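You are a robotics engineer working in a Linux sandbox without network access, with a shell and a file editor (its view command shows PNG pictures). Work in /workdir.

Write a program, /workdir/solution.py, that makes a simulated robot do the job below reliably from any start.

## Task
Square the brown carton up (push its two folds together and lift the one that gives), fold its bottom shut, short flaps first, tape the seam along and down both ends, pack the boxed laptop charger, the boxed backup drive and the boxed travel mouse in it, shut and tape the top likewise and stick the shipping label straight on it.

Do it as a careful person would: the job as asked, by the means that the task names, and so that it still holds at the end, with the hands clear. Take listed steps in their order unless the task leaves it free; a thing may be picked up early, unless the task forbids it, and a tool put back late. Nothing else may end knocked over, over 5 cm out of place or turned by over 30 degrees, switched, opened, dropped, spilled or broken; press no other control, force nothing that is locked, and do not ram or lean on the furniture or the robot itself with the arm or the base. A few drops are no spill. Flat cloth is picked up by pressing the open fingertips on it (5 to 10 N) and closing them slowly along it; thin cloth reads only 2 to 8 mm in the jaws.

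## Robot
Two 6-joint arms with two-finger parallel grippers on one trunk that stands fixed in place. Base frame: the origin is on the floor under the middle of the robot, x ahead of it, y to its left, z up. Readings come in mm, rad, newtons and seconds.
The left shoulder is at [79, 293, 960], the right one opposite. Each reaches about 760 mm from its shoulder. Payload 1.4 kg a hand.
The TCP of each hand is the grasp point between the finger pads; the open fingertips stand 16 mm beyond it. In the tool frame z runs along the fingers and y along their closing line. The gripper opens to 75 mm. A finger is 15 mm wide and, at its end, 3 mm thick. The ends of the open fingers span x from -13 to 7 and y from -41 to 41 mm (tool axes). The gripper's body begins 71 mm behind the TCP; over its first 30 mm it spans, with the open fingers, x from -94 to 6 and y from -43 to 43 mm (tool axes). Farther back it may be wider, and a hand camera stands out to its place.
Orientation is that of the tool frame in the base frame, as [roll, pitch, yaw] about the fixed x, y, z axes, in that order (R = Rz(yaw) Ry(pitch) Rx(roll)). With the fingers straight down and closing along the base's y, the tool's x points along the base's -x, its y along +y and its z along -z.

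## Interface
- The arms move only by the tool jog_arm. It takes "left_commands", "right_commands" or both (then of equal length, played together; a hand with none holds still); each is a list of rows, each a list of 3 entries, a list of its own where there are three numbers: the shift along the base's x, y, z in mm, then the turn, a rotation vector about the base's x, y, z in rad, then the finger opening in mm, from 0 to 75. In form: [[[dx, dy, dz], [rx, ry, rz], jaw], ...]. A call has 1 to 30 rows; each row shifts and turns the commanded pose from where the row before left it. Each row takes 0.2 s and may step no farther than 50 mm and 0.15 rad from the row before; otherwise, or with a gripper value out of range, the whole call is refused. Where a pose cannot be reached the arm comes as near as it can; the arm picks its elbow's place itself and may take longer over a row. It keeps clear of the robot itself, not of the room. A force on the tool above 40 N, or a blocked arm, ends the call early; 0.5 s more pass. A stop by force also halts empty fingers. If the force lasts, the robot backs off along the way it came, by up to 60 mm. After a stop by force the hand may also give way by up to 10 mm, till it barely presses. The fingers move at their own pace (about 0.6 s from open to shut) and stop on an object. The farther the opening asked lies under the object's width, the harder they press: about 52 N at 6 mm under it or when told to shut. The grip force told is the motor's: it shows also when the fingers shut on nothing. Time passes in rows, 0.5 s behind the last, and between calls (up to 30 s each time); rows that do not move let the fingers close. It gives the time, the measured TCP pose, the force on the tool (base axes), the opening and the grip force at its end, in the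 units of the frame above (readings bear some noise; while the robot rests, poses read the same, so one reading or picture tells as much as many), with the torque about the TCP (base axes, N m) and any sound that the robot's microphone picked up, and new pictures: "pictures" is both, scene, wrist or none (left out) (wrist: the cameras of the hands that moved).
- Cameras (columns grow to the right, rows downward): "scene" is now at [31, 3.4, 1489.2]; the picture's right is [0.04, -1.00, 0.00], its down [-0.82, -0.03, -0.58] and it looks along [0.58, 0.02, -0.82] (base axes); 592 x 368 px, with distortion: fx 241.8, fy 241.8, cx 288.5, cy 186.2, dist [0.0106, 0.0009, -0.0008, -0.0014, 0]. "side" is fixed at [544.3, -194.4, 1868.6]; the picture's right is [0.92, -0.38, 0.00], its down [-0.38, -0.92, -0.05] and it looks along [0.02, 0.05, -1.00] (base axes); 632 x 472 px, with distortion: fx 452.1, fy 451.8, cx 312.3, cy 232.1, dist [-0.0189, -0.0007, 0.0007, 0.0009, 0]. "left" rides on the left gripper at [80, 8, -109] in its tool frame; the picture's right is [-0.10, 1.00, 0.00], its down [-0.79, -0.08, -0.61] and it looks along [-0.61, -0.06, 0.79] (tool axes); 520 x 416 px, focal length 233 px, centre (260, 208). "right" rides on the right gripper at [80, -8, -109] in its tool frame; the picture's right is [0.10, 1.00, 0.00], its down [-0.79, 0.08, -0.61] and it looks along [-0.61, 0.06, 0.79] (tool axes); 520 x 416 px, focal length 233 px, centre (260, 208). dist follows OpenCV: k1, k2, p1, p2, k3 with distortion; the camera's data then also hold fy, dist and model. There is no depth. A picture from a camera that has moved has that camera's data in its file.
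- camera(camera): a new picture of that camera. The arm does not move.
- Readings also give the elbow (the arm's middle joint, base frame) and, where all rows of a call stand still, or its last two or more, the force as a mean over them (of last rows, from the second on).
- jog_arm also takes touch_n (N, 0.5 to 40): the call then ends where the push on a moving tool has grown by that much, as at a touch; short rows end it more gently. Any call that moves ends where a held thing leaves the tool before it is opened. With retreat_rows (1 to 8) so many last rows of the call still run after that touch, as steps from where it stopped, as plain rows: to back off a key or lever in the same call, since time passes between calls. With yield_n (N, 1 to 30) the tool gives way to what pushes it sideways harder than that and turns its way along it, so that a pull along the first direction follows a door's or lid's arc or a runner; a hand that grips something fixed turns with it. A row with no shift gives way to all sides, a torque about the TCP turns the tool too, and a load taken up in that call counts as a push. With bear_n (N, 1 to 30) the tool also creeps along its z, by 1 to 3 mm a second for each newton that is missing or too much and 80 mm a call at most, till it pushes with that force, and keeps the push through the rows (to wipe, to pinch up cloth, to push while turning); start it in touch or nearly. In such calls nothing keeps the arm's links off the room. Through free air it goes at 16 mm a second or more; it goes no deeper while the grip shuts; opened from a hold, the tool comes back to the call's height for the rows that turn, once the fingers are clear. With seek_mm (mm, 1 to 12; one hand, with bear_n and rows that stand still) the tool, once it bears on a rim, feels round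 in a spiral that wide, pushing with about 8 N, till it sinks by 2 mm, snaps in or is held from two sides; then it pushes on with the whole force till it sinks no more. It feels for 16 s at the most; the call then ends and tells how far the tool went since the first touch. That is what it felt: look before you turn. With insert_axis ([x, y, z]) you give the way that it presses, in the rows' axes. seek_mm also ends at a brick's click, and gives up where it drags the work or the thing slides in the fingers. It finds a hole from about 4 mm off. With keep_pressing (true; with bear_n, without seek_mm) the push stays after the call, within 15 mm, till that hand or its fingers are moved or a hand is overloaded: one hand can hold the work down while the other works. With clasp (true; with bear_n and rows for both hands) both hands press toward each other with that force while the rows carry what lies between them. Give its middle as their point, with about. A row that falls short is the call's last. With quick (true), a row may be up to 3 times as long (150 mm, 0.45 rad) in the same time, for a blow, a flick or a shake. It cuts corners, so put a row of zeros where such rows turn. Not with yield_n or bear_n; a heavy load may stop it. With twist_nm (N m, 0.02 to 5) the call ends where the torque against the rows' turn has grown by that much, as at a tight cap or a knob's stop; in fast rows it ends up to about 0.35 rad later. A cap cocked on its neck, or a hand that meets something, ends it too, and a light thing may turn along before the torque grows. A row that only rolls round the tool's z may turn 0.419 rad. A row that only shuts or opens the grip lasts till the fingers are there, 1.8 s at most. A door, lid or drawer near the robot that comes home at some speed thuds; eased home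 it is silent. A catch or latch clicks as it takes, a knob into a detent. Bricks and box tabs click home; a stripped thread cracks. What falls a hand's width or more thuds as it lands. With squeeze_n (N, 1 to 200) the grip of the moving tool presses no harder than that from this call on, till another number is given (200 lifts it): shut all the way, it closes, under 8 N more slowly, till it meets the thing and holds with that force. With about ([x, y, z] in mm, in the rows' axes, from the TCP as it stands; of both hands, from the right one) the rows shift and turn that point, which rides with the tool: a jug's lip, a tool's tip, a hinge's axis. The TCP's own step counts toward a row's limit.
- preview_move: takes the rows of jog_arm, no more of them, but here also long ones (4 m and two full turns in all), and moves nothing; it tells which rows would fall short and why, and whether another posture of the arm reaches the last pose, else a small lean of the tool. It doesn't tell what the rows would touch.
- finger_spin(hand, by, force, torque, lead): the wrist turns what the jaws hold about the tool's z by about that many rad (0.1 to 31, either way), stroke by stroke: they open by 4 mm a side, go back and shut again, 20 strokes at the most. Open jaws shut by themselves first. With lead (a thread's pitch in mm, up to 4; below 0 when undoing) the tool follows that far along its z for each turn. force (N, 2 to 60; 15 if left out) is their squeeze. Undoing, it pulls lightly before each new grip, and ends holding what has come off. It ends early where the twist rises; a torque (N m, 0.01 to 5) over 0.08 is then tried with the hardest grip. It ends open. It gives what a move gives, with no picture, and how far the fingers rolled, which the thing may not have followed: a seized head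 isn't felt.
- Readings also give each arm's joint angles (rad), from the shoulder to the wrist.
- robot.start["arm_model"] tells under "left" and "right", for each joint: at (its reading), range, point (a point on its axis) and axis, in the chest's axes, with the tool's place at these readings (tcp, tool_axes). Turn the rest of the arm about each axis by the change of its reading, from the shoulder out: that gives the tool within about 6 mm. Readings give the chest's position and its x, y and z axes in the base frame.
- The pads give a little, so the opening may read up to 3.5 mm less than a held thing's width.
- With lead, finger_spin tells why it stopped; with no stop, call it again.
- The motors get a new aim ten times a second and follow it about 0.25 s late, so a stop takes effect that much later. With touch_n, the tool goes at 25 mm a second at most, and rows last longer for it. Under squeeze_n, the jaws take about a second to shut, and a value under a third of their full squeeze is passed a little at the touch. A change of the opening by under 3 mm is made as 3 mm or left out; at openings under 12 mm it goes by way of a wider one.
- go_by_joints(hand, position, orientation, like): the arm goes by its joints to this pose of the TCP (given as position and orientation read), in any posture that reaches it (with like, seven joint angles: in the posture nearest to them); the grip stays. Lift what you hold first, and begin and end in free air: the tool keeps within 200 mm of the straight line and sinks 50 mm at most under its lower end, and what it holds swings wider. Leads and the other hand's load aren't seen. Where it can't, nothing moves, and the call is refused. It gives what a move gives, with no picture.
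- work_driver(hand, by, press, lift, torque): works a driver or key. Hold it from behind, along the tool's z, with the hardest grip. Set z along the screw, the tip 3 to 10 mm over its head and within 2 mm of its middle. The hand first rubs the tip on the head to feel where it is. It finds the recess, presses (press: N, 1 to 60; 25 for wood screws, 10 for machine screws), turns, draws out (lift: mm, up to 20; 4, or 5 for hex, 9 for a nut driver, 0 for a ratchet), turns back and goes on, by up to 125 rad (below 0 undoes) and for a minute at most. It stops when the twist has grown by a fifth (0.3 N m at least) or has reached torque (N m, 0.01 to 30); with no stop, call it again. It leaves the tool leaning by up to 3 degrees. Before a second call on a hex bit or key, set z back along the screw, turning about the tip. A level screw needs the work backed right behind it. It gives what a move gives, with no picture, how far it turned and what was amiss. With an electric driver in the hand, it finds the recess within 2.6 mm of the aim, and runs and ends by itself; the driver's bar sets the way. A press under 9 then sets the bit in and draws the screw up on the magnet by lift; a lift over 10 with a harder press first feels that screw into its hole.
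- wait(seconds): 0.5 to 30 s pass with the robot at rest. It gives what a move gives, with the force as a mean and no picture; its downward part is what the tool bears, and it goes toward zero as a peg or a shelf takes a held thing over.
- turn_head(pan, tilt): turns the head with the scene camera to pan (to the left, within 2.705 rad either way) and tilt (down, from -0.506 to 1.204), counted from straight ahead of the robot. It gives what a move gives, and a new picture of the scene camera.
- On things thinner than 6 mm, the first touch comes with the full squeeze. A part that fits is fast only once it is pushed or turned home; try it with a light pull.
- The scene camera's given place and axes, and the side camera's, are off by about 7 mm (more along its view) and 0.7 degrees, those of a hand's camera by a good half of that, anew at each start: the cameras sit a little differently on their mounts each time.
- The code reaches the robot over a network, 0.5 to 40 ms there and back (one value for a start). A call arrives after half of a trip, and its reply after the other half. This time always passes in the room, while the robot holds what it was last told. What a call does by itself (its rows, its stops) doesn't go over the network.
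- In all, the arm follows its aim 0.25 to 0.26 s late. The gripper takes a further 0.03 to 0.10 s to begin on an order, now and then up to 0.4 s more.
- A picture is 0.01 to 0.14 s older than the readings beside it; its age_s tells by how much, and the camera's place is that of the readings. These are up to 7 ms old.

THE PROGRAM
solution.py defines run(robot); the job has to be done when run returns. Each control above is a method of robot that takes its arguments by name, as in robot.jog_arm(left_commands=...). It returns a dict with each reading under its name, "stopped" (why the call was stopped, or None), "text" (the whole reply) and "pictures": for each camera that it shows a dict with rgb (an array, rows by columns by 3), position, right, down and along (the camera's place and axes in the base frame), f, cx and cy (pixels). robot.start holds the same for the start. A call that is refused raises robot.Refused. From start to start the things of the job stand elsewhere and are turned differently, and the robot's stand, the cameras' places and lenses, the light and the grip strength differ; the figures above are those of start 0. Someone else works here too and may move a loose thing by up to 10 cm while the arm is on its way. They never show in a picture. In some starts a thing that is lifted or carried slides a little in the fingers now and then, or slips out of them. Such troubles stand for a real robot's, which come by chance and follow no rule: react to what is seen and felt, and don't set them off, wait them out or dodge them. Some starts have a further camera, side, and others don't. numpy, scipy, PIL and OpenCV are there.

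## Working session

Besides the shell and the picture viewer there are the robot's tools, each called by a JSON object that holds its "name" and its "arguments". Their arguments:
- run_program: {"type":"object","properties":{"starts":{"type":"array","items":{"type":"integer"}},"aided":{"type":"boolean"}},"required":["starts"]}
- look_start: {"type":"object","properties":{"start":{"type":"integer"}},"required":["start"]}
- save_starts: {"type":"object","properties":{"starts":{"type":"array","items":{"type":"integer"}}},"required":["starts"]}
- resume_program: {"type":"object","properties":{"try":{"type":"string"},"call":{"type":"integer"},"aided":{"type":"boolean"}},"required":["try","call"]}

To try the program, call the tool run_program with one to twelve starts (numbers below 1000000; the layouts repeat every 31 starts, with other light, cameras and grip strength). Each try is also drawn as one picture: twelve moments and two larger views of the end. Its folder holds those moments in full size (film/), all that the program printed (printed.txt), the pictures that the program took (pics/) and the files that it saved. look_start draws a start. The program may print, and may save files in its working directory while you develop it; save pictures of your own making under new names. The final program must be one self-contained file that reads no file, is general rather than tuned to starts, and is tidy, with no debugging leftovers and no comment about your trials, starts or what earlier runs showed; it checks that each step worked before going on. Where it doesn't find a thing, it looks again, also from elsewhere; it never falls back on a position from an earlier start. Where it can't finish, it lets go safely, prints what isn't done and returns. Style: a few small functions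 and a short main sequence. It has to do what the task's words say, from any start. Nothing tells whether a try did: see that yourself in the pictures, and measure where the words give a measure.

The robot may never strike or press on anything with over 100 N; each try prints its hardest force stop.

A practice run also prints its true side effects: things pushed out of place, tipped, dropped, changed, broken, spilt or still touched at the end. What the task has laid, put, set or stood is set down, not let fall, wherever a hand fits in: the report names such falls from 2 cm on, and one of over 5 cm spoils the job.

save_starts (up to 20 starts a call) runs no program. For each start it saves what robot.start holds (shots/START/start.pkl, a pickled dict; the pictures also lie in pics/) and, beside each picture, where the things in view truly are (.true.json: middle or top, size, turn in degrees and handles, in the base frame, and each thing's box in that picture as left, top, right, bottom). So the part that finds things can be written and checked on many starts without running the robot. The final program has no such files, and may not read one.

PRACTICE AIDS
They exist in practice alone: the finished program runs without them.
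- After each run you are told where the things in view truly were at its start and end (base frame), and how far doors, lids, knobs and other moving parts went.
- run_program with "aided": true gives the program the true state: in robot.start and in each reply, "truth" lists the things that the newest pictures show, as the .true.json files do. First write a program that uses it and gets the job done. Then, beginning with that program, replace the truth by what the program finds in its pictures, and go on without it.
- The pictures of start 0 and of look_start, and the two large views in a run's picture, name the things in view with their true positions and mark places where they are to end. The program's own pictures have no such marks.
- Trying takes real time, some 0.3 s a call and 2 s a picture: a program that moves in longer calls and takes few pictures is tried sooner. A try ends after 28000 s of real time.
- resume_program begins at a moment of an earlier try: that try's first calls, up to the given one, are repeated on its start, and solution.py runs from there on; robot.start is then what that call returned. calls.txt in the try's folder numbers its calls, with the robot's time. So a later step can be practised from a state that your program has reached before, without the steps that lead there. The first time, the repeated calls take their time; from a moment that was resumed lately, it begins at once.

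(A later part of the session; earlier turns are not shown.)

```bash
cd /workdir && cat src/50_survey.py src/61_slide.py src/90_main.py
```

```text
# ---------------------------------------------------------------- finding things

LOOKOUTS = {
    'left': [[-0.03, 0.17, 2.35, -0.34, 1.0, -1.58], [0.64, 0.64, 1.41, 0.59, 0.81, -1.64],
             [0.65, 1.04, 0.84, 0.46, 1.23, 0.03], [1.21, 0.63, 1.3, 1.11, 2.16, -1.3],
             [0.98, 1.06, 0.77, 0.91, 2.31, -1.88], [1.0, 1.0, 0.81, 1.01, 2.31, 1.01],
             [0.66, 0.42, 1.81, 0.23, 1.72, 1.69], [0.4, -0.5, 2.54, 0.35, 1.58, 0.11],
             [0.03, 0.64, 1.8, 1.19, 0.57, 1.04]],
    'right': [[0.24, 0.37, 1.76, 0.7, 1.55, 0.54], [0.57, 1.12, 0.78, 1.3, 0.82, 0.99],
              [0.09, 0.38, 1.93, 0.4, 0.84, 1.42], [0.79, 0.51, 1.96, -0.41, 2.04, 1.45],
              [-0.49, -0.04, 2.5, -0.18, 1.44, 0.9], [-0.36, -0.24, 2.64, 0.09, 0.91, -0.82],
              [0.2, 0.77, 1.14, 1.11, 0.85, -1.86], [-0.37, 0.2, 1.89, 1.07, 1.54, -1.78],
              [0.94, 0.85, 1.26, 0.44, 2.17, -1.37]]}


def look_around(bot):
    """Pictures from the head, and from each hand in postures that span its joints."""
    bot.travel(left=REST, right=REST)
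    views = [bot.snap('scene')]
    for hand in HANDS:
        for joints in LOOKOUTS[hand]:
            bot.travel(hold=2, **{hand: np.array(joints)})
            views.append(bot.snap(hand))
        bot.travel(**{hand: REST})
    return views


ROUGHLY = (40, 28, 20, 14)
SOUGHT = {
    'mat': (mat_shape, range(-45, 45, 3)),
    'carton': (flat_shape, range(-150, 30, 3)),
    'gun': (gun_shape, range(-180, 180, 6)),
    'feeder': (feeder_shape, range(-174, 0, 6)),
    **{name: (partial(item_shape, name), range(0, 180, 6)) for name in ITEMS}}


def find(bot, views, name, least=0.35):
    """Search the pictures for a thing, and believe it to be where it shows best; tells whether it does show."""
    pose, score = search(views, *SOUGHT[name])
    bot.note('find', name, pose, round(score, 2))
    if score > least:
        bot.belief.set(name, pose, [10, 10, 6], SOUGHT[name][0])
    return score > least


def front_edge(view):
    """The inward normal and the offset of the bench's front edge."""
    grid = bench_grid(0, 5)[18:80, 80:210]
    votes = sum(view.sample(view.masks[colour], grid) for colour in ('bench', 'mat', 'card')).ravel() - 0.5
    options = []
    for heading in range(-60, 61):
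        depths = grid.reshape(-1, 3) @ level(heading)
        order = np.argsort(-depths)
        sums = np.cumsum(votes[order])
        options.append((sums.max(), heading, depths[order][sums.argmax()]))
    _, heading, offset = max(options)
    return level(heading), offset + 9


def inboard(bot, pose, margin):
    """The pose, moved ahead if need be to lie a margin behind the bench's edge."""
    normal, offset = bot.edge
    return pose + max(0, offset + margin - on_bench(pose) @ normal) / normal[0] * X


def survey(bot):
    views = look_around(bot)
    for camera in CAMERAS:
        bot.bench_colours[camera] = np.median([v.bench_colour() for v in views if v.camera == camera], 0)
    for view in views:
        view.classify(bot.bench_colours[view.camera])
    if not any([find(bot, views[:1], name, 0.1) for name in ('mat', 'carton')]):
        raise Trouble('the bench is not in sight')
    refine(bot.belief, views, (32, 24, 16, 10, 6), rough=True)
    missing = [name for name in SOUGHT if name not in bot.belief.slots and not find(bot, views, name)]
    refine(bot.belief, views, (12, 8, 6, 4, 4))
    bot.edge = front_edge(views[0])
    bot.note('edge', round(heading_of(bot.edge[0])), round(bot.edge[1]), 'errs', bot.errs())
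    for name in missing:
        seek(bot, name)


def seek(bot, name, hands=HANDS):
    """Look for a loose thing from the head, and from the free hands over one part of the bench after another."""
    near = on_bench(bot.belief[name] if name in bot.belief.slots else bot.where(hands[0]).point)
    spots = [near] + [on_bench((480, y)) for y in (-500, -170, 160)]
    for hand in hands:
        go(bot, hand, REST)
        bot.anchor(hand)
    views = [bot.snap('scene')]
    for spot in spots:
        hand = min(hands, key=lambda hand: np.linalg.norm(spot - shoulder(hand)))
        if succeeds(look_at, bot, hand, spot):
            views.append(bot.snap(hand))
            go(bot, hand, REST)
        if find(bot, views, name):
            refine(bot.belief, views, (14, 9, 6, 4), ['mat', name])
            return
    raise Trouble(f'the {name} is not to be found')


def look_at(bot, hand, target):
    go(bot, hand, choose(bot, hand, pointing_at(hand, target, 260), [obstacles(bot)], [bot.where(other_hand(hand))])[0])


def refit(bot, views, name, reaches, names=None, least=0.13):
    """Fit a thing to some views, roughly first if only some things count; if it then shows badly, search for it."""
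    pose, before = bot.belief[name], deepcopy(bot.belief)
    if names:
        refine(bot.belief, views, ROUGHLY, [name], rough=True)
    if refine(bot.belief, views, reaches, names)[name] > least:
        return

    def hull(place):
        solids = before.shapes[name](np.r_[place, pose[3:]])
        corners = np.vstack([solid.corners for solid in solids])
        return [Solid(solids[0].colour, np.vstack([corners, corners * [1, 1, 0] + BENCH * Z]))]
    for view in views:
        view.place(before)
    bot.belief = deepcopy(before)
    bot.belief.mean[before.slots[name][:3]] = search(views, hull, pose[2] + np.arange(-60, 61, 4))[0]
    bot.belief.loosen(name, np.pad([15, 15, 8], (0, len(pose) - 3)))
    bot.note('RELOCATE', pose, bot.belief[name])
    refine(bot.belief, views, ROUGHLY, [name], rough=True)
    if refine(bot.belief, views, reaches, names)[name] < 0.3:
        bot.belief = before


def watch_carton(bot, slack):
    """Look at the carton from the head and from both hands."""
    bot.belief.loosen('carton', slack)
    for hand in HANDS:
        go(bot, hand, REST)
    views = [bot.snap('scene')]
    for hand in HANDS:
        look_at(bot, hand, on_bench(bot.belief['carton'], 90))
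    bot.move(hold=1, **{hand: bot.shifted(hand) for hand in HANDS})
    refit(bot, views + [bot.snap(hand) for hand in HANDS], 'carton', (10, 6, 4, 4), ['mat', 'carton'], 0.28)


def glance(bot, cameras, name, slack, reaches=(16, 10, 6, 4)):
    """Correct the belief about a thing that may have moved by about slack, by pictures from where the hands are."""
    bot.belief.loosen(name, slack)
    refit(bot, [bot.snap(camera) for camera in cameras], name, reaches)


def confirm(bot, name, hand):
    """Make sure that a loose thing is still where it was, and correct the belief."""
    views, before = [bot.snap(camera) for camera in ('scene', hand)], bot.belief[name]
    pose, score = search(views, *SOUGHT[name], before)
    bot.note('confirm', name, round(score, 2), before, pose)
    if score < 0.25 or np.hypot(*(pose - before)[:2]) > 18 or abs(wrap(pose[2] - before[2], 180)) > 14:
        raise Trouble(f'the {name} has been moved')
    bot.belief.loosen(name, [4, 4, 3])
    refine(bot.belief, views, (14, 9, 6, 4))


def let_go(bot, hand):
    """Lower what the hand holds till it rests, open the fingers, and draw back."""
    bot.aims[hand] = bot.where(hand)
    if bot.loads[hand].weight and bot.gap(hand) > 8:
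        for _ in range(40):
            if (not succeeds(partial(bot.move, 5, **{hand: bot.shifted(hand, -15 * Z)}))
                    or bot.where(hand).point[2] > bot.aims[hand].point[2] + 14):
                break
    bot.loads[hand], bot.aims[hand] = Load(), bot.where(hand)
    if bot.aims[hand].point[2] < BENCH + 300:
        succeeds(bot.grip, hand, min(75, bot.gap(hand) + 15))
        succeeds(partial(bot.move, 15, **{hand: slid_off(bot.shifted(hand, 15 * Z))}))


def persist(bot, name, hands, step, *arguments, tries=4):
    """Do a step with a loose thing; after a trouble let go, look for the thing, and try again."""
    for _ in range(tries - 1):
        try:
            return step(bot, *arguments)
        except Trouble as trouble:
            bot.note('RETRY', name, trouble)
            for hand in hands:
                let_go(bot, hand)
            seek(bot, name, hands)
    return step(bot, *arguments)


# ---------------------------------------------------------------- sliding the flat carton within reach

FLAT_PLACES = np.array([[450, -128, -91], [445, -150, -92], [438, -172, -93]])
FLAT_HALF, GYRATION = ((LONG + SHORT) / 2 + 2, WALL / 2 + FLAP), 115.0


def flat_middle(pose):
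    return on_bench(pose) + SHORT / 2 * level(pose[2])


def astray(pose, goal):
    return np.linalg.norm(np.r_[flat_middle(pose) - flat_middle(goal), 3.5 * wrap(pose[2] - goal[2])])


def slid(pose, side, lever, distance):
    """The flat carton's pose once it has been pushed on one of its sides, off the middle by a lever."""
    spin = -np.degrees(lever * distance / GYRATION ** 2)
    middle = flat_middle(pose) + distance * np.sinc(spin / 360) * level(pose[2] + 90 * side + spin / 2)
    return np.r_[(middle - SHORT / 2 * level(pose[2] + spin))[:2], pose[2] + spin]


def stroke_paths(hand, pose, side, lever, distance):
    """Ways for the fingertips, open or shut, to skim over the bench and push the flat carton's edge."""
    inward, along = level(pose[2] + 90 * side), level(pose[2] + 90 * side + 90)
    edge = flat_middle(pose) - FLAT_HALF[side % 2] * inward + lever * along
    poses = [slid(pose, side, lever, share * distance) for share in (0, 0.33, 0.67, 1)]
    straight = heading_of(edge - shoulder(hand))
    hands = [(tool, 75) for tool in straddling(along, (90, 105, 80, 120, 60, 130, 50))]
    hands += [(reaching(straight + off, slope, roll), 0) for slope in (85, 65, 45) for off in (0, 35, -35) for roll in (0, 90, -90)]
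    for tool, jaw in hands:
        if tool[:, 0] @ inward > -0.4 or tool[:, 2] @ inward > -0.1:
            touch = Aim(edge + 3.5 * Z, tool, jaw, at=foremost(tool, 0.3 * inward - Z))
            clear = [touch._replace(point=touch.point - back * inward + up * Z) for back, up in ((36, 50), (36, 7), (22, 0))]
            yield clear + [carried(touch, pose, there) for there in poses] + [carried(clear[0], pose, poses[-1])]


def plan_stroke(bot, goal):
    """The hand and its aims for the best push that is free to be made."""
    pose, walls = bot.belief['carton'], obstacles(bot, ['carton'])
    pushes = [(side, share * (FLAT_HALF[1 - side % 2] - 48), distance) for side in range(4)
              for share in np.linspace(-1, 1, 9) for distance in (12, 20, 32, 48, 70)]
    for push in sorted(pushes, key=lambda push: astray(slid(pose, *push), goal))[:80]:
        corners = np.vstack([solid.corners for share in (0.5, 1)
                             for solid in flat_shape(slid(pose, *push[:2], share * push[2]))])
        for hand in HANDS[::-1] if clearance(corners, walls) > 8 else ():
            aims, least = best_of(stroke_paths(hand, pose, *push), lambda aims: (ease(hand, aim, aim.jaw, walls) for aim in aims), 9)
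            if least > 4:
                bot.note('push', np.round(push), hand, aims[0].jaw, describe(aims[0].tool), round(least), slid(pose, *push))
                return hand, aims
    raise Trouble('there is no room to slide the carton')


def slide_flat(bot):
    """Push the flat carton about till both hands can reach its folds."""
    walls = obstacles(bot, ['carton'])

    def room(place):
        yield max(ease('left', aims[-1], 0, walls) for aims in stop_paths(place + 14 * Y))
        leaning = tube_shape([*(place + 20 * Y), 135])[-1].corners
        yield clearance(np.vstack(np.linspace(leaning, np.roll(leaning, 1, 0), 9)), walls) - 10
    goal = best_of(FLAT_PLACES, room, 8)[0]
    for _ in range(10):
        if astray(bot.belief['carton'], goal) < 22:
            return
        hand, aims = plan_stroke(bot, goal)
        go(bot, other_hand(hand), REST)
        go(bot, hand, aims[0])
        confirm(bot, 'carton', hand)
        bot.move(12, hold=0, **{hand: aims[1:3]})
        bot.move(7, **{hand: aims[3:-1]})
        bot.move(15, **{hand: aims[-1]})
        views = [bot.snap(hand)]
        go(bot, hand, REST)
        views.append(bot.snap('scene'))
        find(bot, views, 'carton')
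        refine(bot.belief, views, (14, 9, 6, 4))
    raise Trouble('the flat carton does not come to its place')


# ---------------------------------------------------------------- the job

STEPS = [('find the things', survey),
         ('square the carton up', square_up),
         ('stand it bottom up', stand_tube),
         ('fold the short bottom flaps', shut_short_flaps),
         ('fold the long bottom flaps', shut_long_flaps),
         ('tape the bottom', tape_seam),
         ('turn the carton over', turn_over),
         ('pack it', pack_all),
         ('fold the short top flaps', shut_short_flaps),
         ('fold the long top flaps', shut_long_flaps),
         ('tape the top', tape_seam),
         ('stick the label on', label_carton),
         ('put the tape gun back', lambda bot: persist(bot, 'gun', ['right'], return_gun))]


def run(robot):
    bot = Bot(robot)
    for done, (_, step) in enumerate(STEPS):
        try:
            step(bot)
        except Trouble as trouble:
            for hand in HANDS:
                succeeds(let_go, bot, hand)
            print(f'Stopped: {trouble}. Not done:', ', '.join(words for words, _ in STEPS[done:]))
            return
```

```bash
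cd /workdir && cat src/66_tape.py src/68_turn.py src/70_pack.py src/72_label.py
```

```text
# ---------------------------------------------------------------- taping

END_WALL, TAPE_DOWN = LONG / 2 + BOARD + 12, -47.0
ROLLER_PUSH, WALL_HOLD = 6.0, 27.0


def roller_aim(bot, along, height, tilt, force=ZERO):
    """The gun upright over the seam, its roller's axis so far along the carton and over its top.

    At tilt 0 the gun points straight down; with a negative tilt its handle leads the way.
    """
    pose = bot.belief['carton']
    ahead = level(pose[2])
    x, y = mix(-Z, ahead, tilt), mix(-ahead, -Z, tilt)
    point = on_bench(pose, rim(bot) + BOARD / 2 + height) + along * ahead
    return Aim(point, np.column_stack([x, y, np.cross(x, y)]) @ WORK_GRASP, None, force, WORK_GRASP.T @ (ROLLER - HANDLE))


def gun_tilt(along):
    return np.interp(along, [-100, 0, 100], [18, 0, -57])


def gun_walls(aim):
    """The held gun as obstacles."""
    axes = aim.tool @ WORK_GRASP.T
    parts = [(np.mean(part, 1), np.ptp(part, 1) / 2) for part in GUN_PARTS]
    return [(*faces(slab('red', tcp_of(aim) + axes @ (middle - HANDLE - half * Z), *(axes * half * [1, 1, 2]).T)), False)
            for middle, half in parts]


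class Roller:
    """Steers the gun's roller over the carton; lead makes up for the arm's lag, shift for the carton's place."""

    def __init__(self, bot):
        self.bot, self.shift, self.lead = bot, ZERO, ZERO

    def aim(self, along, height, tilt, force):
        aim = roller_aim(self.bot, along, height, tilt, force)
        return aim._replace(point=aim.point + self.shift + self.lead)

    def to(self, along, height, out=ZERO, push=ROLLER_PUSH, within=20):
        """Bring the roller to a place; out is the normal of the face that it presses on."""
        bot = self.bot
        for _ in range(6):
            self.lead = self.lead - (self.lead @ out) * out
            aim = self.aim(along, height, gun_tilt(along), -push * out)
            bot.move(6, right=aim)
            miss = bot.where('right', aim.at).point - aim.point + self.lead
            m = level(bot.belief['carton'][2]); F = np.array([m, np.cross(m, Z), Z])  # DEV
            bot.note(along, height, 'miss', *[np.round(F @ v).astype(int) for v in (miss, self.lead, self.shift, bot.force('right'))])
            if abs(miss @ out) > 14 or np.linalg.norm(miss) > 30:
                break
            self.shift = self.shift + 0.7 * (miss @ out) * out
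            self.lead = np.clip(self.lead - 0.6 * miss, -25, 25)
            if np.linalg.norm(miss) < within:
                return
        raise Trouble('the roller has left its track')

    def lay(self, places, out, rips, ease_off=True):
        """Roll through places on a face; the tape is heard to rip off its roll as it sticks."""
        self.bot.heard.clear()
        for place, push in [(places[0], 3), *product(places, [ROLLER_PUSH])] + [(places[-1], 3)] * ease_off:
            self.to(*place, out, push)
        self.bot.note('heard', self.bot.heard)
        if self.bot.heard.count('rip') < rips:
            raise Trouble('the tape does not stick')

    def cut(self, out):
        """Tilt the gun on the far end till its blade parts the tape."""
        self.bot.heard.clear()
        for tilt in (-50, -44, -39, -35, -31):
            self.bot.move(6, right=self.aim(END_WALL, TAPE_DOWN, tilt, -ROLLER_PUSH * out))
            if 'snap' in self.bot.heard:
                self.bot.move(10, right=[self.aim(END_WALL + off, TAPE_DOWN, tilt, ZERO) for off, tilt in ((8, tilt), (30, -57))])
                return
        raise Trouble('the tape is not cut')


def hold_beside_seam(bot):
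    """Move the left hand off the seam, to press on the far flap out of the gun's way."""
    heading = bot.belief['carton'][2]
    passes = [roller_aim(bot, along, 13, gun_tilt(along)) for along in (-30, 20, 60, 100)]
    passes += [roller_aim(bot, END_WALL + off, height, tilt) for off, height, tilt in
               ((0, 0, -57), (0, TAPE_DOWN, -57), (0, TAPE_DOWN, -35), (30, TAPE_DOWN, -57))]
    spots = (Aim(on_flap(bot, FAR, 90, 18, along, 2), reaching(heading - off, slope, roll), 0)
             for along in (35, 55, 15) for slope in (40, 30, 50) for off in (220, 210, 230, 200, 190) for roll in (-45, -90, 0))
    spot = choose(bot, 'left', ([spot] * len(passes) for spot in spots),
                  [scene_with(bot, {}, range(4)) + gun_walls(aim) for aim in passes], passes, 14)[0]
    withdraw(bot, 'left')
    bot.move(left=[spot._replace(point=spot.point + 70 * Z), spot._replace(point=spot.point + 10 * Z)])
    bot.move(5, left=spot)
    bear_down(bot, 10)


def bear_down(bot, force):
    bot.move(left=bot.shifted('left', force=-force * Z))


def tape_seam(bot):
    """While the left hand holds the long flaps, tape up the right end, along the seam and down the left end."""
    along, roller = level(bot.belief['carton'][2]), Roller(bot)
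    persist(bot, 'gun', ['right'], fetch_gun)
    bot.move(right=bot.shifted('right', 75 * Z))
    start = roller_aim(bot, -190, 40, 5)
    aside = inverse('right', tcp_of(start), start.tool)[0] - [0.35, 0, 0, 0, 0, 0]
    bot.travel(hold=0, right=aside)
    bot.travel(right=start)
    bot.move(15, right=[roller_aim(bot, -END_WALL - off, TAPE_DOWN, 18) for off in (35, 8)])
    bear_down(bot, WALL_HOLD)
    roller.to(-END_WALL - 6, TAPE_DOWN, within=5)
    roller.lay([(-END_WALL, height) for height in np.linspace(TAPE_DOWN, -8, 5)], -along, 2)
    roller.to(-END_WALL - 1, 8)
    bear_down(bot, 12)
    check_carton(bot)
    roller.shift = ZERO
    roller.to(-END_WALL + 5, 18, within=5)
    roller.to(-97, 18, within=6)
    roller.lead = roller.lead - (roller.lead @ along) * along
    roller.lay([(place, 13) for place in range(-95, -30, 10)], Z, 2)
    hold_beside_seam(bot)
    roller.lay([(place, 13) for place in range(-30, 91, 10)], Z, 4, ease_off=False)
    if all(succeeds(roller.to, 100, 13, Z, push) for push in (ROLLER_PUSH, 3)):
        roller.to(104, 17)
        roller.to(END_WALL - 2, 14, within=4)
    roller.to(END_WALL + 5, -4, within=4)
    bear_down(bot, WALL_HOLD)
    roller.lay([(END_WALL, height) for height in np.linspace(-8, TAPE_DOWN, 5)], along, 2)
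    roller.cut(along)
    withdraw(bot, 'left')
    go(bot, 'left', REST)
    bot.move(right=[roller_aim(bot, *stop) for stop in ((END_WALL + 30, 60, -57), (0, 75, -10), (-150, 70, -5))])
    bot.travel(hold=0, right=aside)
    park = inboard(bot, PARKING, 85)
    bot.travel(right=gun_aim(park, WORK_GRASP, 120))
    lay_gun(bot, WORK_GRASP, park)
    watch_carton(bot, [8, 8, 4, 1, 1, 1, 1, 1])


# ---------------------------------------------------------------- turning the carton over

AXLE_HEIGHT, AXLE_OFF, CLASP = 100.0, 50.0, 12.0


def foremost(tool, direction):
    """The corner of the shut fingertips that leads in a direction."""
    return TIP + np.clip(tool.T @ direction * 5, -1, 1) * [10, 3, 0]


def roll_over(bot, place):
    """Lift the carton between two fingertips on its ends, so that it swings onto its far wall; tells whether it has."""
    pose, solids = bot.belief['carton'], bot.belief.solids('carton')
    along, around = level(pose[2]), obstacles(bot, ['carton'])
    axle, lying = on_bench(pose, AXLE_HEIGHT) + AXLE_OFF * level(pose[2] + 90), SHORT / 2 + BOARD + AXLE_OFF
    heights = AXLE_HEIGHT + np.array([0, 5, 12, 24, 36, 48, 58, 66, 70, 60, 45, lying - AXLE_HEIGHT])
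    middles = [on_bench(axle + share * (on_bench(place) - axle), height) for share, height in zip(np.linspace(0, 1, 12), heights)]
    scenes = [around + [(normals @ spin.T, offsets - normals @ axle + normals @ spin.T @ middle, True)
                        for normals, offsets in map(faces, solids)]
              for middle, angle in zip(middles, (0, 2, 6, 12, 20, 30, 45, 65, 80, 90, 90, 90)) for spin in [turn(along, angle)]]

    def pivots(hand):
        inward = -SIDE[hand] * along
        for tool in sorted((tool for tool in TOOLS if inward @ tool[:, 2] > 0.4), key=lambda tool: -inward @ tool[:, 2]):
            yield [Aim(middle - (LONG / 2 + BOARD + off) * inward, tool, 0, at=foremost(tool, inward))
                   for middle, off in zip(middles + middles[::11], [0] * 12 + [26] * 2)]
    paths = {hand: choose(bot, hand, pivots(hand), scenes + scenes[::11], enough=12)[:12] for hand in HANDS}
    leads = dict.fromkeys(HANDS, ZERO)

    def both(step, off=0, push=0):
        return {hand: aims[step]._replace(point=aims[step].point + leads[hand] + off * SIDE[hand] * along,
                                          force=-push * SIDE[hand] * along) for hand, aims in paths.items()}
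    for hand, aim in both(0, 26).items():
        go(bot, hand, aim)
    for step, off, push in [(0, 16, 0), (0, 8, 0), (0, 0, 0), (0, 0, CLASP / 2)] + [(k, 0, CLASP) for k in range(12)]:
        bot.move(6, **both(step, off, push))
        misses = {hand: bot.where(hand, aims[step].at).point - aims[step].point for hand, aims in paths.items()}
        leads = {hand: leads[hand] - 0.6 * (miss - (miss @ along) * along) for hand, miss in misses.items()}
        bot.note('clasp', step, *[np.round(np.array([along, np.cross(along, Z), Z]) @ v).astype(int) for v in (*misses.values(), *leads.values())])
        if step in (4, 6, 8, 10, 11): bot.show()  # DEV
        if push and (misses['right'] - misses['left']) @ along > 22:
            bot.note('RETRY slipped at', step)
            break
    bot.move(**both(step))
    bot.move(10, **both(step, 26))
    if step > 5:
        bot.belief.set('carton', [*middles[step][:2], pose[2]], [1, 1, 1], lying_shape)
    watch_carton(bot, np.pad([12, 12, 6], (0, len(bot.belief['carton']) - 3)))
    return step > 5


def lying_shape(pose):
    """The carton on its far wall, about the axle that it swung on; its top flaps point along v."""
    origin, u, v = placed(pose)
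    half = (UPSIDE_DOWN + BOARD) / 2
    return [slab('card', origin + (AXLE_HEIGHT - half) * v, (LONG / 2 + BOARD) * u, half * v, (SHORT + 2 * BOARD) * Z)]


def turn_over(bot):
    """Turn the carton onto its taped bottom, in two quarter turns."""
    place = work_place(bot)
    if not any(roll_over(bot, place) for _ in range(3)):
        raise Trouble('the carton slips from the fingertips')
    bot.mark('lying')
    origin, _, v = placed(bot.belief['carton'])
    tip_up(bot, origin + (AXLE_HEIGHT - FLAP) * v + (SHORT + 1.5 * BOARD) * Z, -v, place, UPRIGHT)
    watch_carton(bot, [15, 15, 8, 1, 5, 5, 5, 10])


# ---------------------------------------------------------------- packing

PACKING = {'charger': (1, 0), 'drive': (-1, 0), 'mouse': (-1, ITEMS['drive'][3])}
ROW, ITEM_SQUEEZE, OVER_FLAPS = 28.0, 18, 240.0
Grasp = namedtuple('Grasp', 'axes at')
Grasp.__doc__ = "The tool frame in an item's axes, and the middle of the item's top in the tool frame."


def item_grasps(pitches=(0,), tilts=(0,), twists=(0,), offsets=(0,)):
    """Grasps across an item's width, the straightest first."""
    ways = sorted(product(pitches, tilts, twists, offsets), key=lambda way: np.abs(way) @ [1, 5, 3, 2])
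    return [Grasp(axes, offset * axes[0]) for pitch, tilt, twist, offset in ways for side in (1, -1)
            for axes in [turn(Z, twist) @ turn(X, tilt) @ frame(-Z, side * X) @ turn(Y, pitch)]]


GRASPS = {'right': item_grasps(), 'left': item_grasps(range(-40, 31, 10), (0, 10, -10), (0, 12, -12), (0, 24, -24))}


def item_path(name, pose, grasp, opened=True):
    """Aims from above down to the top of an item that lies at pose."""
    top, tool = on_bench(pose, ITEMS[name][3] + 3), turn(Z, pose[2]) @ grasp.axes
    jaw = min(75, ITEMS[name][2] + 16 + 30 * np.sqrt(1 - grasp.axes[1, 1] ** 2)) if opened else None
    return [Aim(top + up * Z - back * tool[:, 2], tool, jaw, at=grasp.at) for up, back in ((30, 45), (20, 12), (0, 0))]


def item_bulk(name):
    """Points on an item's sides, about the middle of its top."""
    _, length, width, height = ITEMS[name]
    return np.array(list(product(np.linspace(-length, length, 5) / 2, (-width / 2, width / 2), (0, -height))))


def pick_path(bot, hand, name):
    return choose(bot, hand, (item_path(name, bot.belief[name], grasp) for grasp in GRASPS[hand]),
                  [obstacles(bot, [name])], enough=14, needed=5 if hand == 'right' else -3)


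def pick_item(bot, hand, name):
    """Go over an item, look whether it is still there, and lift it; gives the grasp once the fingers have straightened it."""
    go(bot, other_hand(hand), REST)
    hover = pick_path(bot, hand, name)[0]
    grasp = Grasp(turn(Z, -bot.belief[name][2]) @ hover.tool, hover.at)
    go(bot, hand, hover)
    confirm(bot, name, hand)
    aims = item_path(name, bot.belief[name], grasp, False)
    bot.move(10, hold=0, **{hand: aims[1]})
    bot.arrive(hand, aims[2])
    if not -5 < bot.grip(hand, 0, ITEM_SQUEEZE) - ITEMS[name][2] < 8:
        raise Trouble(f'the {name} is not in the fingers')
    bot.belief.drop(name)
    bot.loads[hand] = Load(1.5, grasp.at, item_bulk(name) @ grasp.axes + grasp.at)
    bot.move(15, **{hand: aims[1::-1]})
    return Grasp(frame(-Z, X) @ rot(np.arcsin(grasp.axes[2, 0]) * Y), grasp.at * [1, 0, 1])


def put_item(bot, hand, name, aims):
    """Carry an item along some aims, let it go at the last, and come back the same way."""
    go(bot, hand, aims[0])
    bot.move(15, hold=0, **{hand: aims[:-2]})
    lead = bot.arrive(hand, aims[-2])
    bot.move(6, hold=2, **{hand: aims[-1]._replace(point=aims[-1].point + lead)})
    bot.show('put ' + name)
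    if bot.gap(hand) < ITEMS[name][2] - 5:
        raise Trouble(f'the {name} has slipped from the fingers')
    bot.grip(hand, ITEMS[name][2] + 5)
    bot.loads[hand] = Load()
    bot.move(18, **{hand: aims[-2::-1]})


def hand_over(bot, name):
    """Set an item down with the left hand where the right one can take it."""
    grasp, walls = pick_item(bot, 'left', name), obstacles(bot)

    def room(spot):
        outline = on_bench(spot, ITEMS[name][3]) + item_bulk(name) @ turn(Z, spot[2]).T
        yield min((outline @ bot.edge[0] - bot.edge[1]).min(), clearance(outline, walls))
        for hand, grasps in (('left', [grasp]), ('right', GRASPS['right'])):
            yield max(min(ease(hand, aim, 75, walls) for aim in item_path(name, spot, g)[::2]) for g in grasps)
    spots = sorted(product(range(300, 501, 20), range(-40, 161, 20), range(0, 360, 15)),
                   key=lambda spot: np.linalg.norm(np.subtract(spot, (340, 60, 140))))
    spot, least = best_of(spots, room, 18)
    bot.note('spot', spot, least)
    put_item(bot, 'left', name, item_path(name, spot, grasp, False))
    bot.belief.set(name, spot, [5, 5, 4], SOUGHT[name][0])


def stow_path(bot, name):
    """Aims from over the flaps down to an item's place in the carton; the hand's body stays near the middle."""
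    (origin, u, v), (row, under) = placed(bot.belief['carton']), PACKING[name]
    heights = [*np.linspace(OVER_FLAPS, 85 + under / 2, 7), 2 * BOARD + under + ITEMS[name][3] + 11]
    return [Aim(origin - 4 * u + np.interp(height, [105, 180], [row * ROW, 0]) * v + height * Z,
                turn(u, np.interp(height, [105, OVER_FLAPS], [row * 15, -16])) @ frame(-Z, u), at=ZERO)
            for height in heights]


def pack(bot, name):
    if not succeeds(pick_path, bot, 'right', name):
        hand_over(bot, name)
    pick_item(bot, 'right', name)
    go(bot, 'right', stow_path(bot, name)[0])
    glance(bot, ['scene', 'right'], 'carton', [4, 4, 2, 1, 3, 3, 3, 3])
    put_item(bot, 'right', name, stow_path(bot, name))


def pack_all(bot):
    for name in PACKING:
        persist(bot, name, HANDS, pack, name)
    watch_carton(bot, [8, 8, 4, 1, 4, 4, 4, 4])


# ---------------------------------------------------------------- the label

LABEL_LONG, LABEL_WIDE, FEEDER_TOP, OFF_SEAM = 114.0, 76.0, 75.0, 18.0


def label_aim(point, heading, slope, grasp, jaw=None, along=2.0):
    """The hand on the end of a label that points along a heading and down; a place along the label is at point."""
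    return Aim(point, reaching(heading, slope) @ grasp, jaw, at=along * grasp[2])


def peel_path(bot, grasp):
    origin, _, v = placed(bot.belief['feeder'])
    end, heading = origin - LABEL_LONG / 2 * v + FEEDER_TOP * Z, heading_of(v)
    return [label_aim(end + out * v + up * Z, heading, 20, grasp, jaw) for out, up, jaw in
            ((-56, 20, 30), (0, 0, 30), (-20, 6, 0), (-80, 46, 0), (-90, 110, 0))]


def on_top(bot, along, across, up=0.0):
    """A point over the shut carton, measured from the middle of the label's place."""
    origin, u, v = placed(bot.belief['carton'])
    return origin + along * u + (OFF_SEAM + across) * v + (UPRIGHT + BOARD / 2 + up) * Z


def lay_path(bot, grasp):
    """Aims that touch the label's free end down, and then draw the open fingers off it."""
    heading = bot.belief['carton'][2] - 180
    return [label_aim(on_top(bot, back - LABEL_LONG / 2, 0, up), heading, slope, grasp, jaw, LABEL_LONG + 2)
            for back, up, slope, jaw in ((0, 50, 25, 0), (0, 8, 25, 0), (0, 0, 15, 0), (40, 8, 15, 12), (70, 50, 25, 12))]


def label_grasp(bot):
    grasps = [turn(Z, roll) @ turn(Y, lean) for lean in (0, 12, -12, 24, -24, 36, -36) for roll in (90, -90)]
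    walls = obstacles(bot, touched=['feeder', 'carton'])
    aims = choose(bot, 'left', (peel_path(bot, grasp) + lay_path(bot, grasp) for grasp in grasps), [walls], enough=12)
    return reaching(bot.belief['feeder'][2] + 90, 20).T @ aims[0].tool


def take_label(bot):
    """Pinch the end of the label that overhangs the feeder, and draw it off; gives the grasp."""
    go(bot, 'right', REST)
    look_at(bot, 'left', on_bench(bot.belief['feeder'], FEEDER_TOP))
    confirm(bot, 'feeder', 'left')
    grasp = label_grasp(bot)
    go(bot, 'left', peel_path(bot, grasp)[0])
    glance(bot, ['scene', 'left'], 'feeder', [3, 3, 2])
    aims = peel_path(bot, grasp)
    lead = bot.arrive('left', aims[1])
    bot.show('at label', 'left')
    bot.grip('left', 0)
    bot.move(5, left=aims[2]._replace(point=aims[2].point + lead))
    bot.move(8, left=aims[3:])
    outline = list(product((-LABEL_WIDE / 2, LABEL_WIDE / 2), (-10, 10), np.linspace(0, LABEL_LONG, 4)))
    bot.loads['left'] = Load(bulk=np.array(outline)[:, [1, 0, 2]] @ grasp)
    bot.show('label')
    return grasp


def dab(bot, aim):
    bot.move(15, hold=0, right=[aim._replace(point=aim.point + up * Z) for up in (10, 3)])
    bot.move(right=aim._replace(force=-12 * Z))
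    bot.move(hold=0, right=aim._replace(point=aim.point + 10 * Z))


def stick_label(bot, grasp):
    """Lay the label along the seam, pin its free end, let go, and press it on all over."""
    go(bot, 'left', lay_path(bot, grasp)[0])
    glance(bot, CAMERAS, 'carton', [4, 4, 2, 0.3, 1, 1, 1, 1])
    aims, along = lay_path(bot, grasp), level(bot.belief['carton'][2])
    pin = choose(bot, 'right', ([Aim(on_top(bot, -38, 0, up), tool, 0) for up in (45, 12, 0)] for tool in TOOLS
                                if tool[2, 2] < -0.7 and -0.2 < along @ tool[:, 2] < 0.3),
                 [obstacles(bot, touched=['carton'])], aims[2:3], 20)
    bot.move(10, left=aims[1])
    bot.arrive('left', aims[2], 8)
    bot.loads['left'] = Load()
    go(bot, 'right', pin[0])
    bot.move(8, right=pin[1:])
    bot.move(right=bot.shifted('right', force=-8 * Z))
    bot.show('pinned', 'left')
    bot.grip('left', 12)
    bot.move(8, left=aims[3:])
    bot.show('laid', 'left')
    go(bot, 'left', REST)
    bot.move(right=pin[0])
    spots = [(place, across) for place in (-19, 0, 19) for across in (0, 14, 28, -14, -28)]
    aims = choose(bot, 'right', ([Aim(on_top(bot, *spot), tool, 54) for spot in spots]
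                                 for tool in straddling(along, (80, 70, 60))), [obstacles(bot, ['carton'])])
    go(bot, 'right', aims[0]._replace(point=aims[0].point + 45 * Z))
    for aim in aims:
        dab(bot, aim)
    withdraw(bot, 'right')
    go(bot, 'right', REST)


def label_carton(bot):
    stick_label(bot, persist(bot, 'feeder', ['left'], take_label))
```

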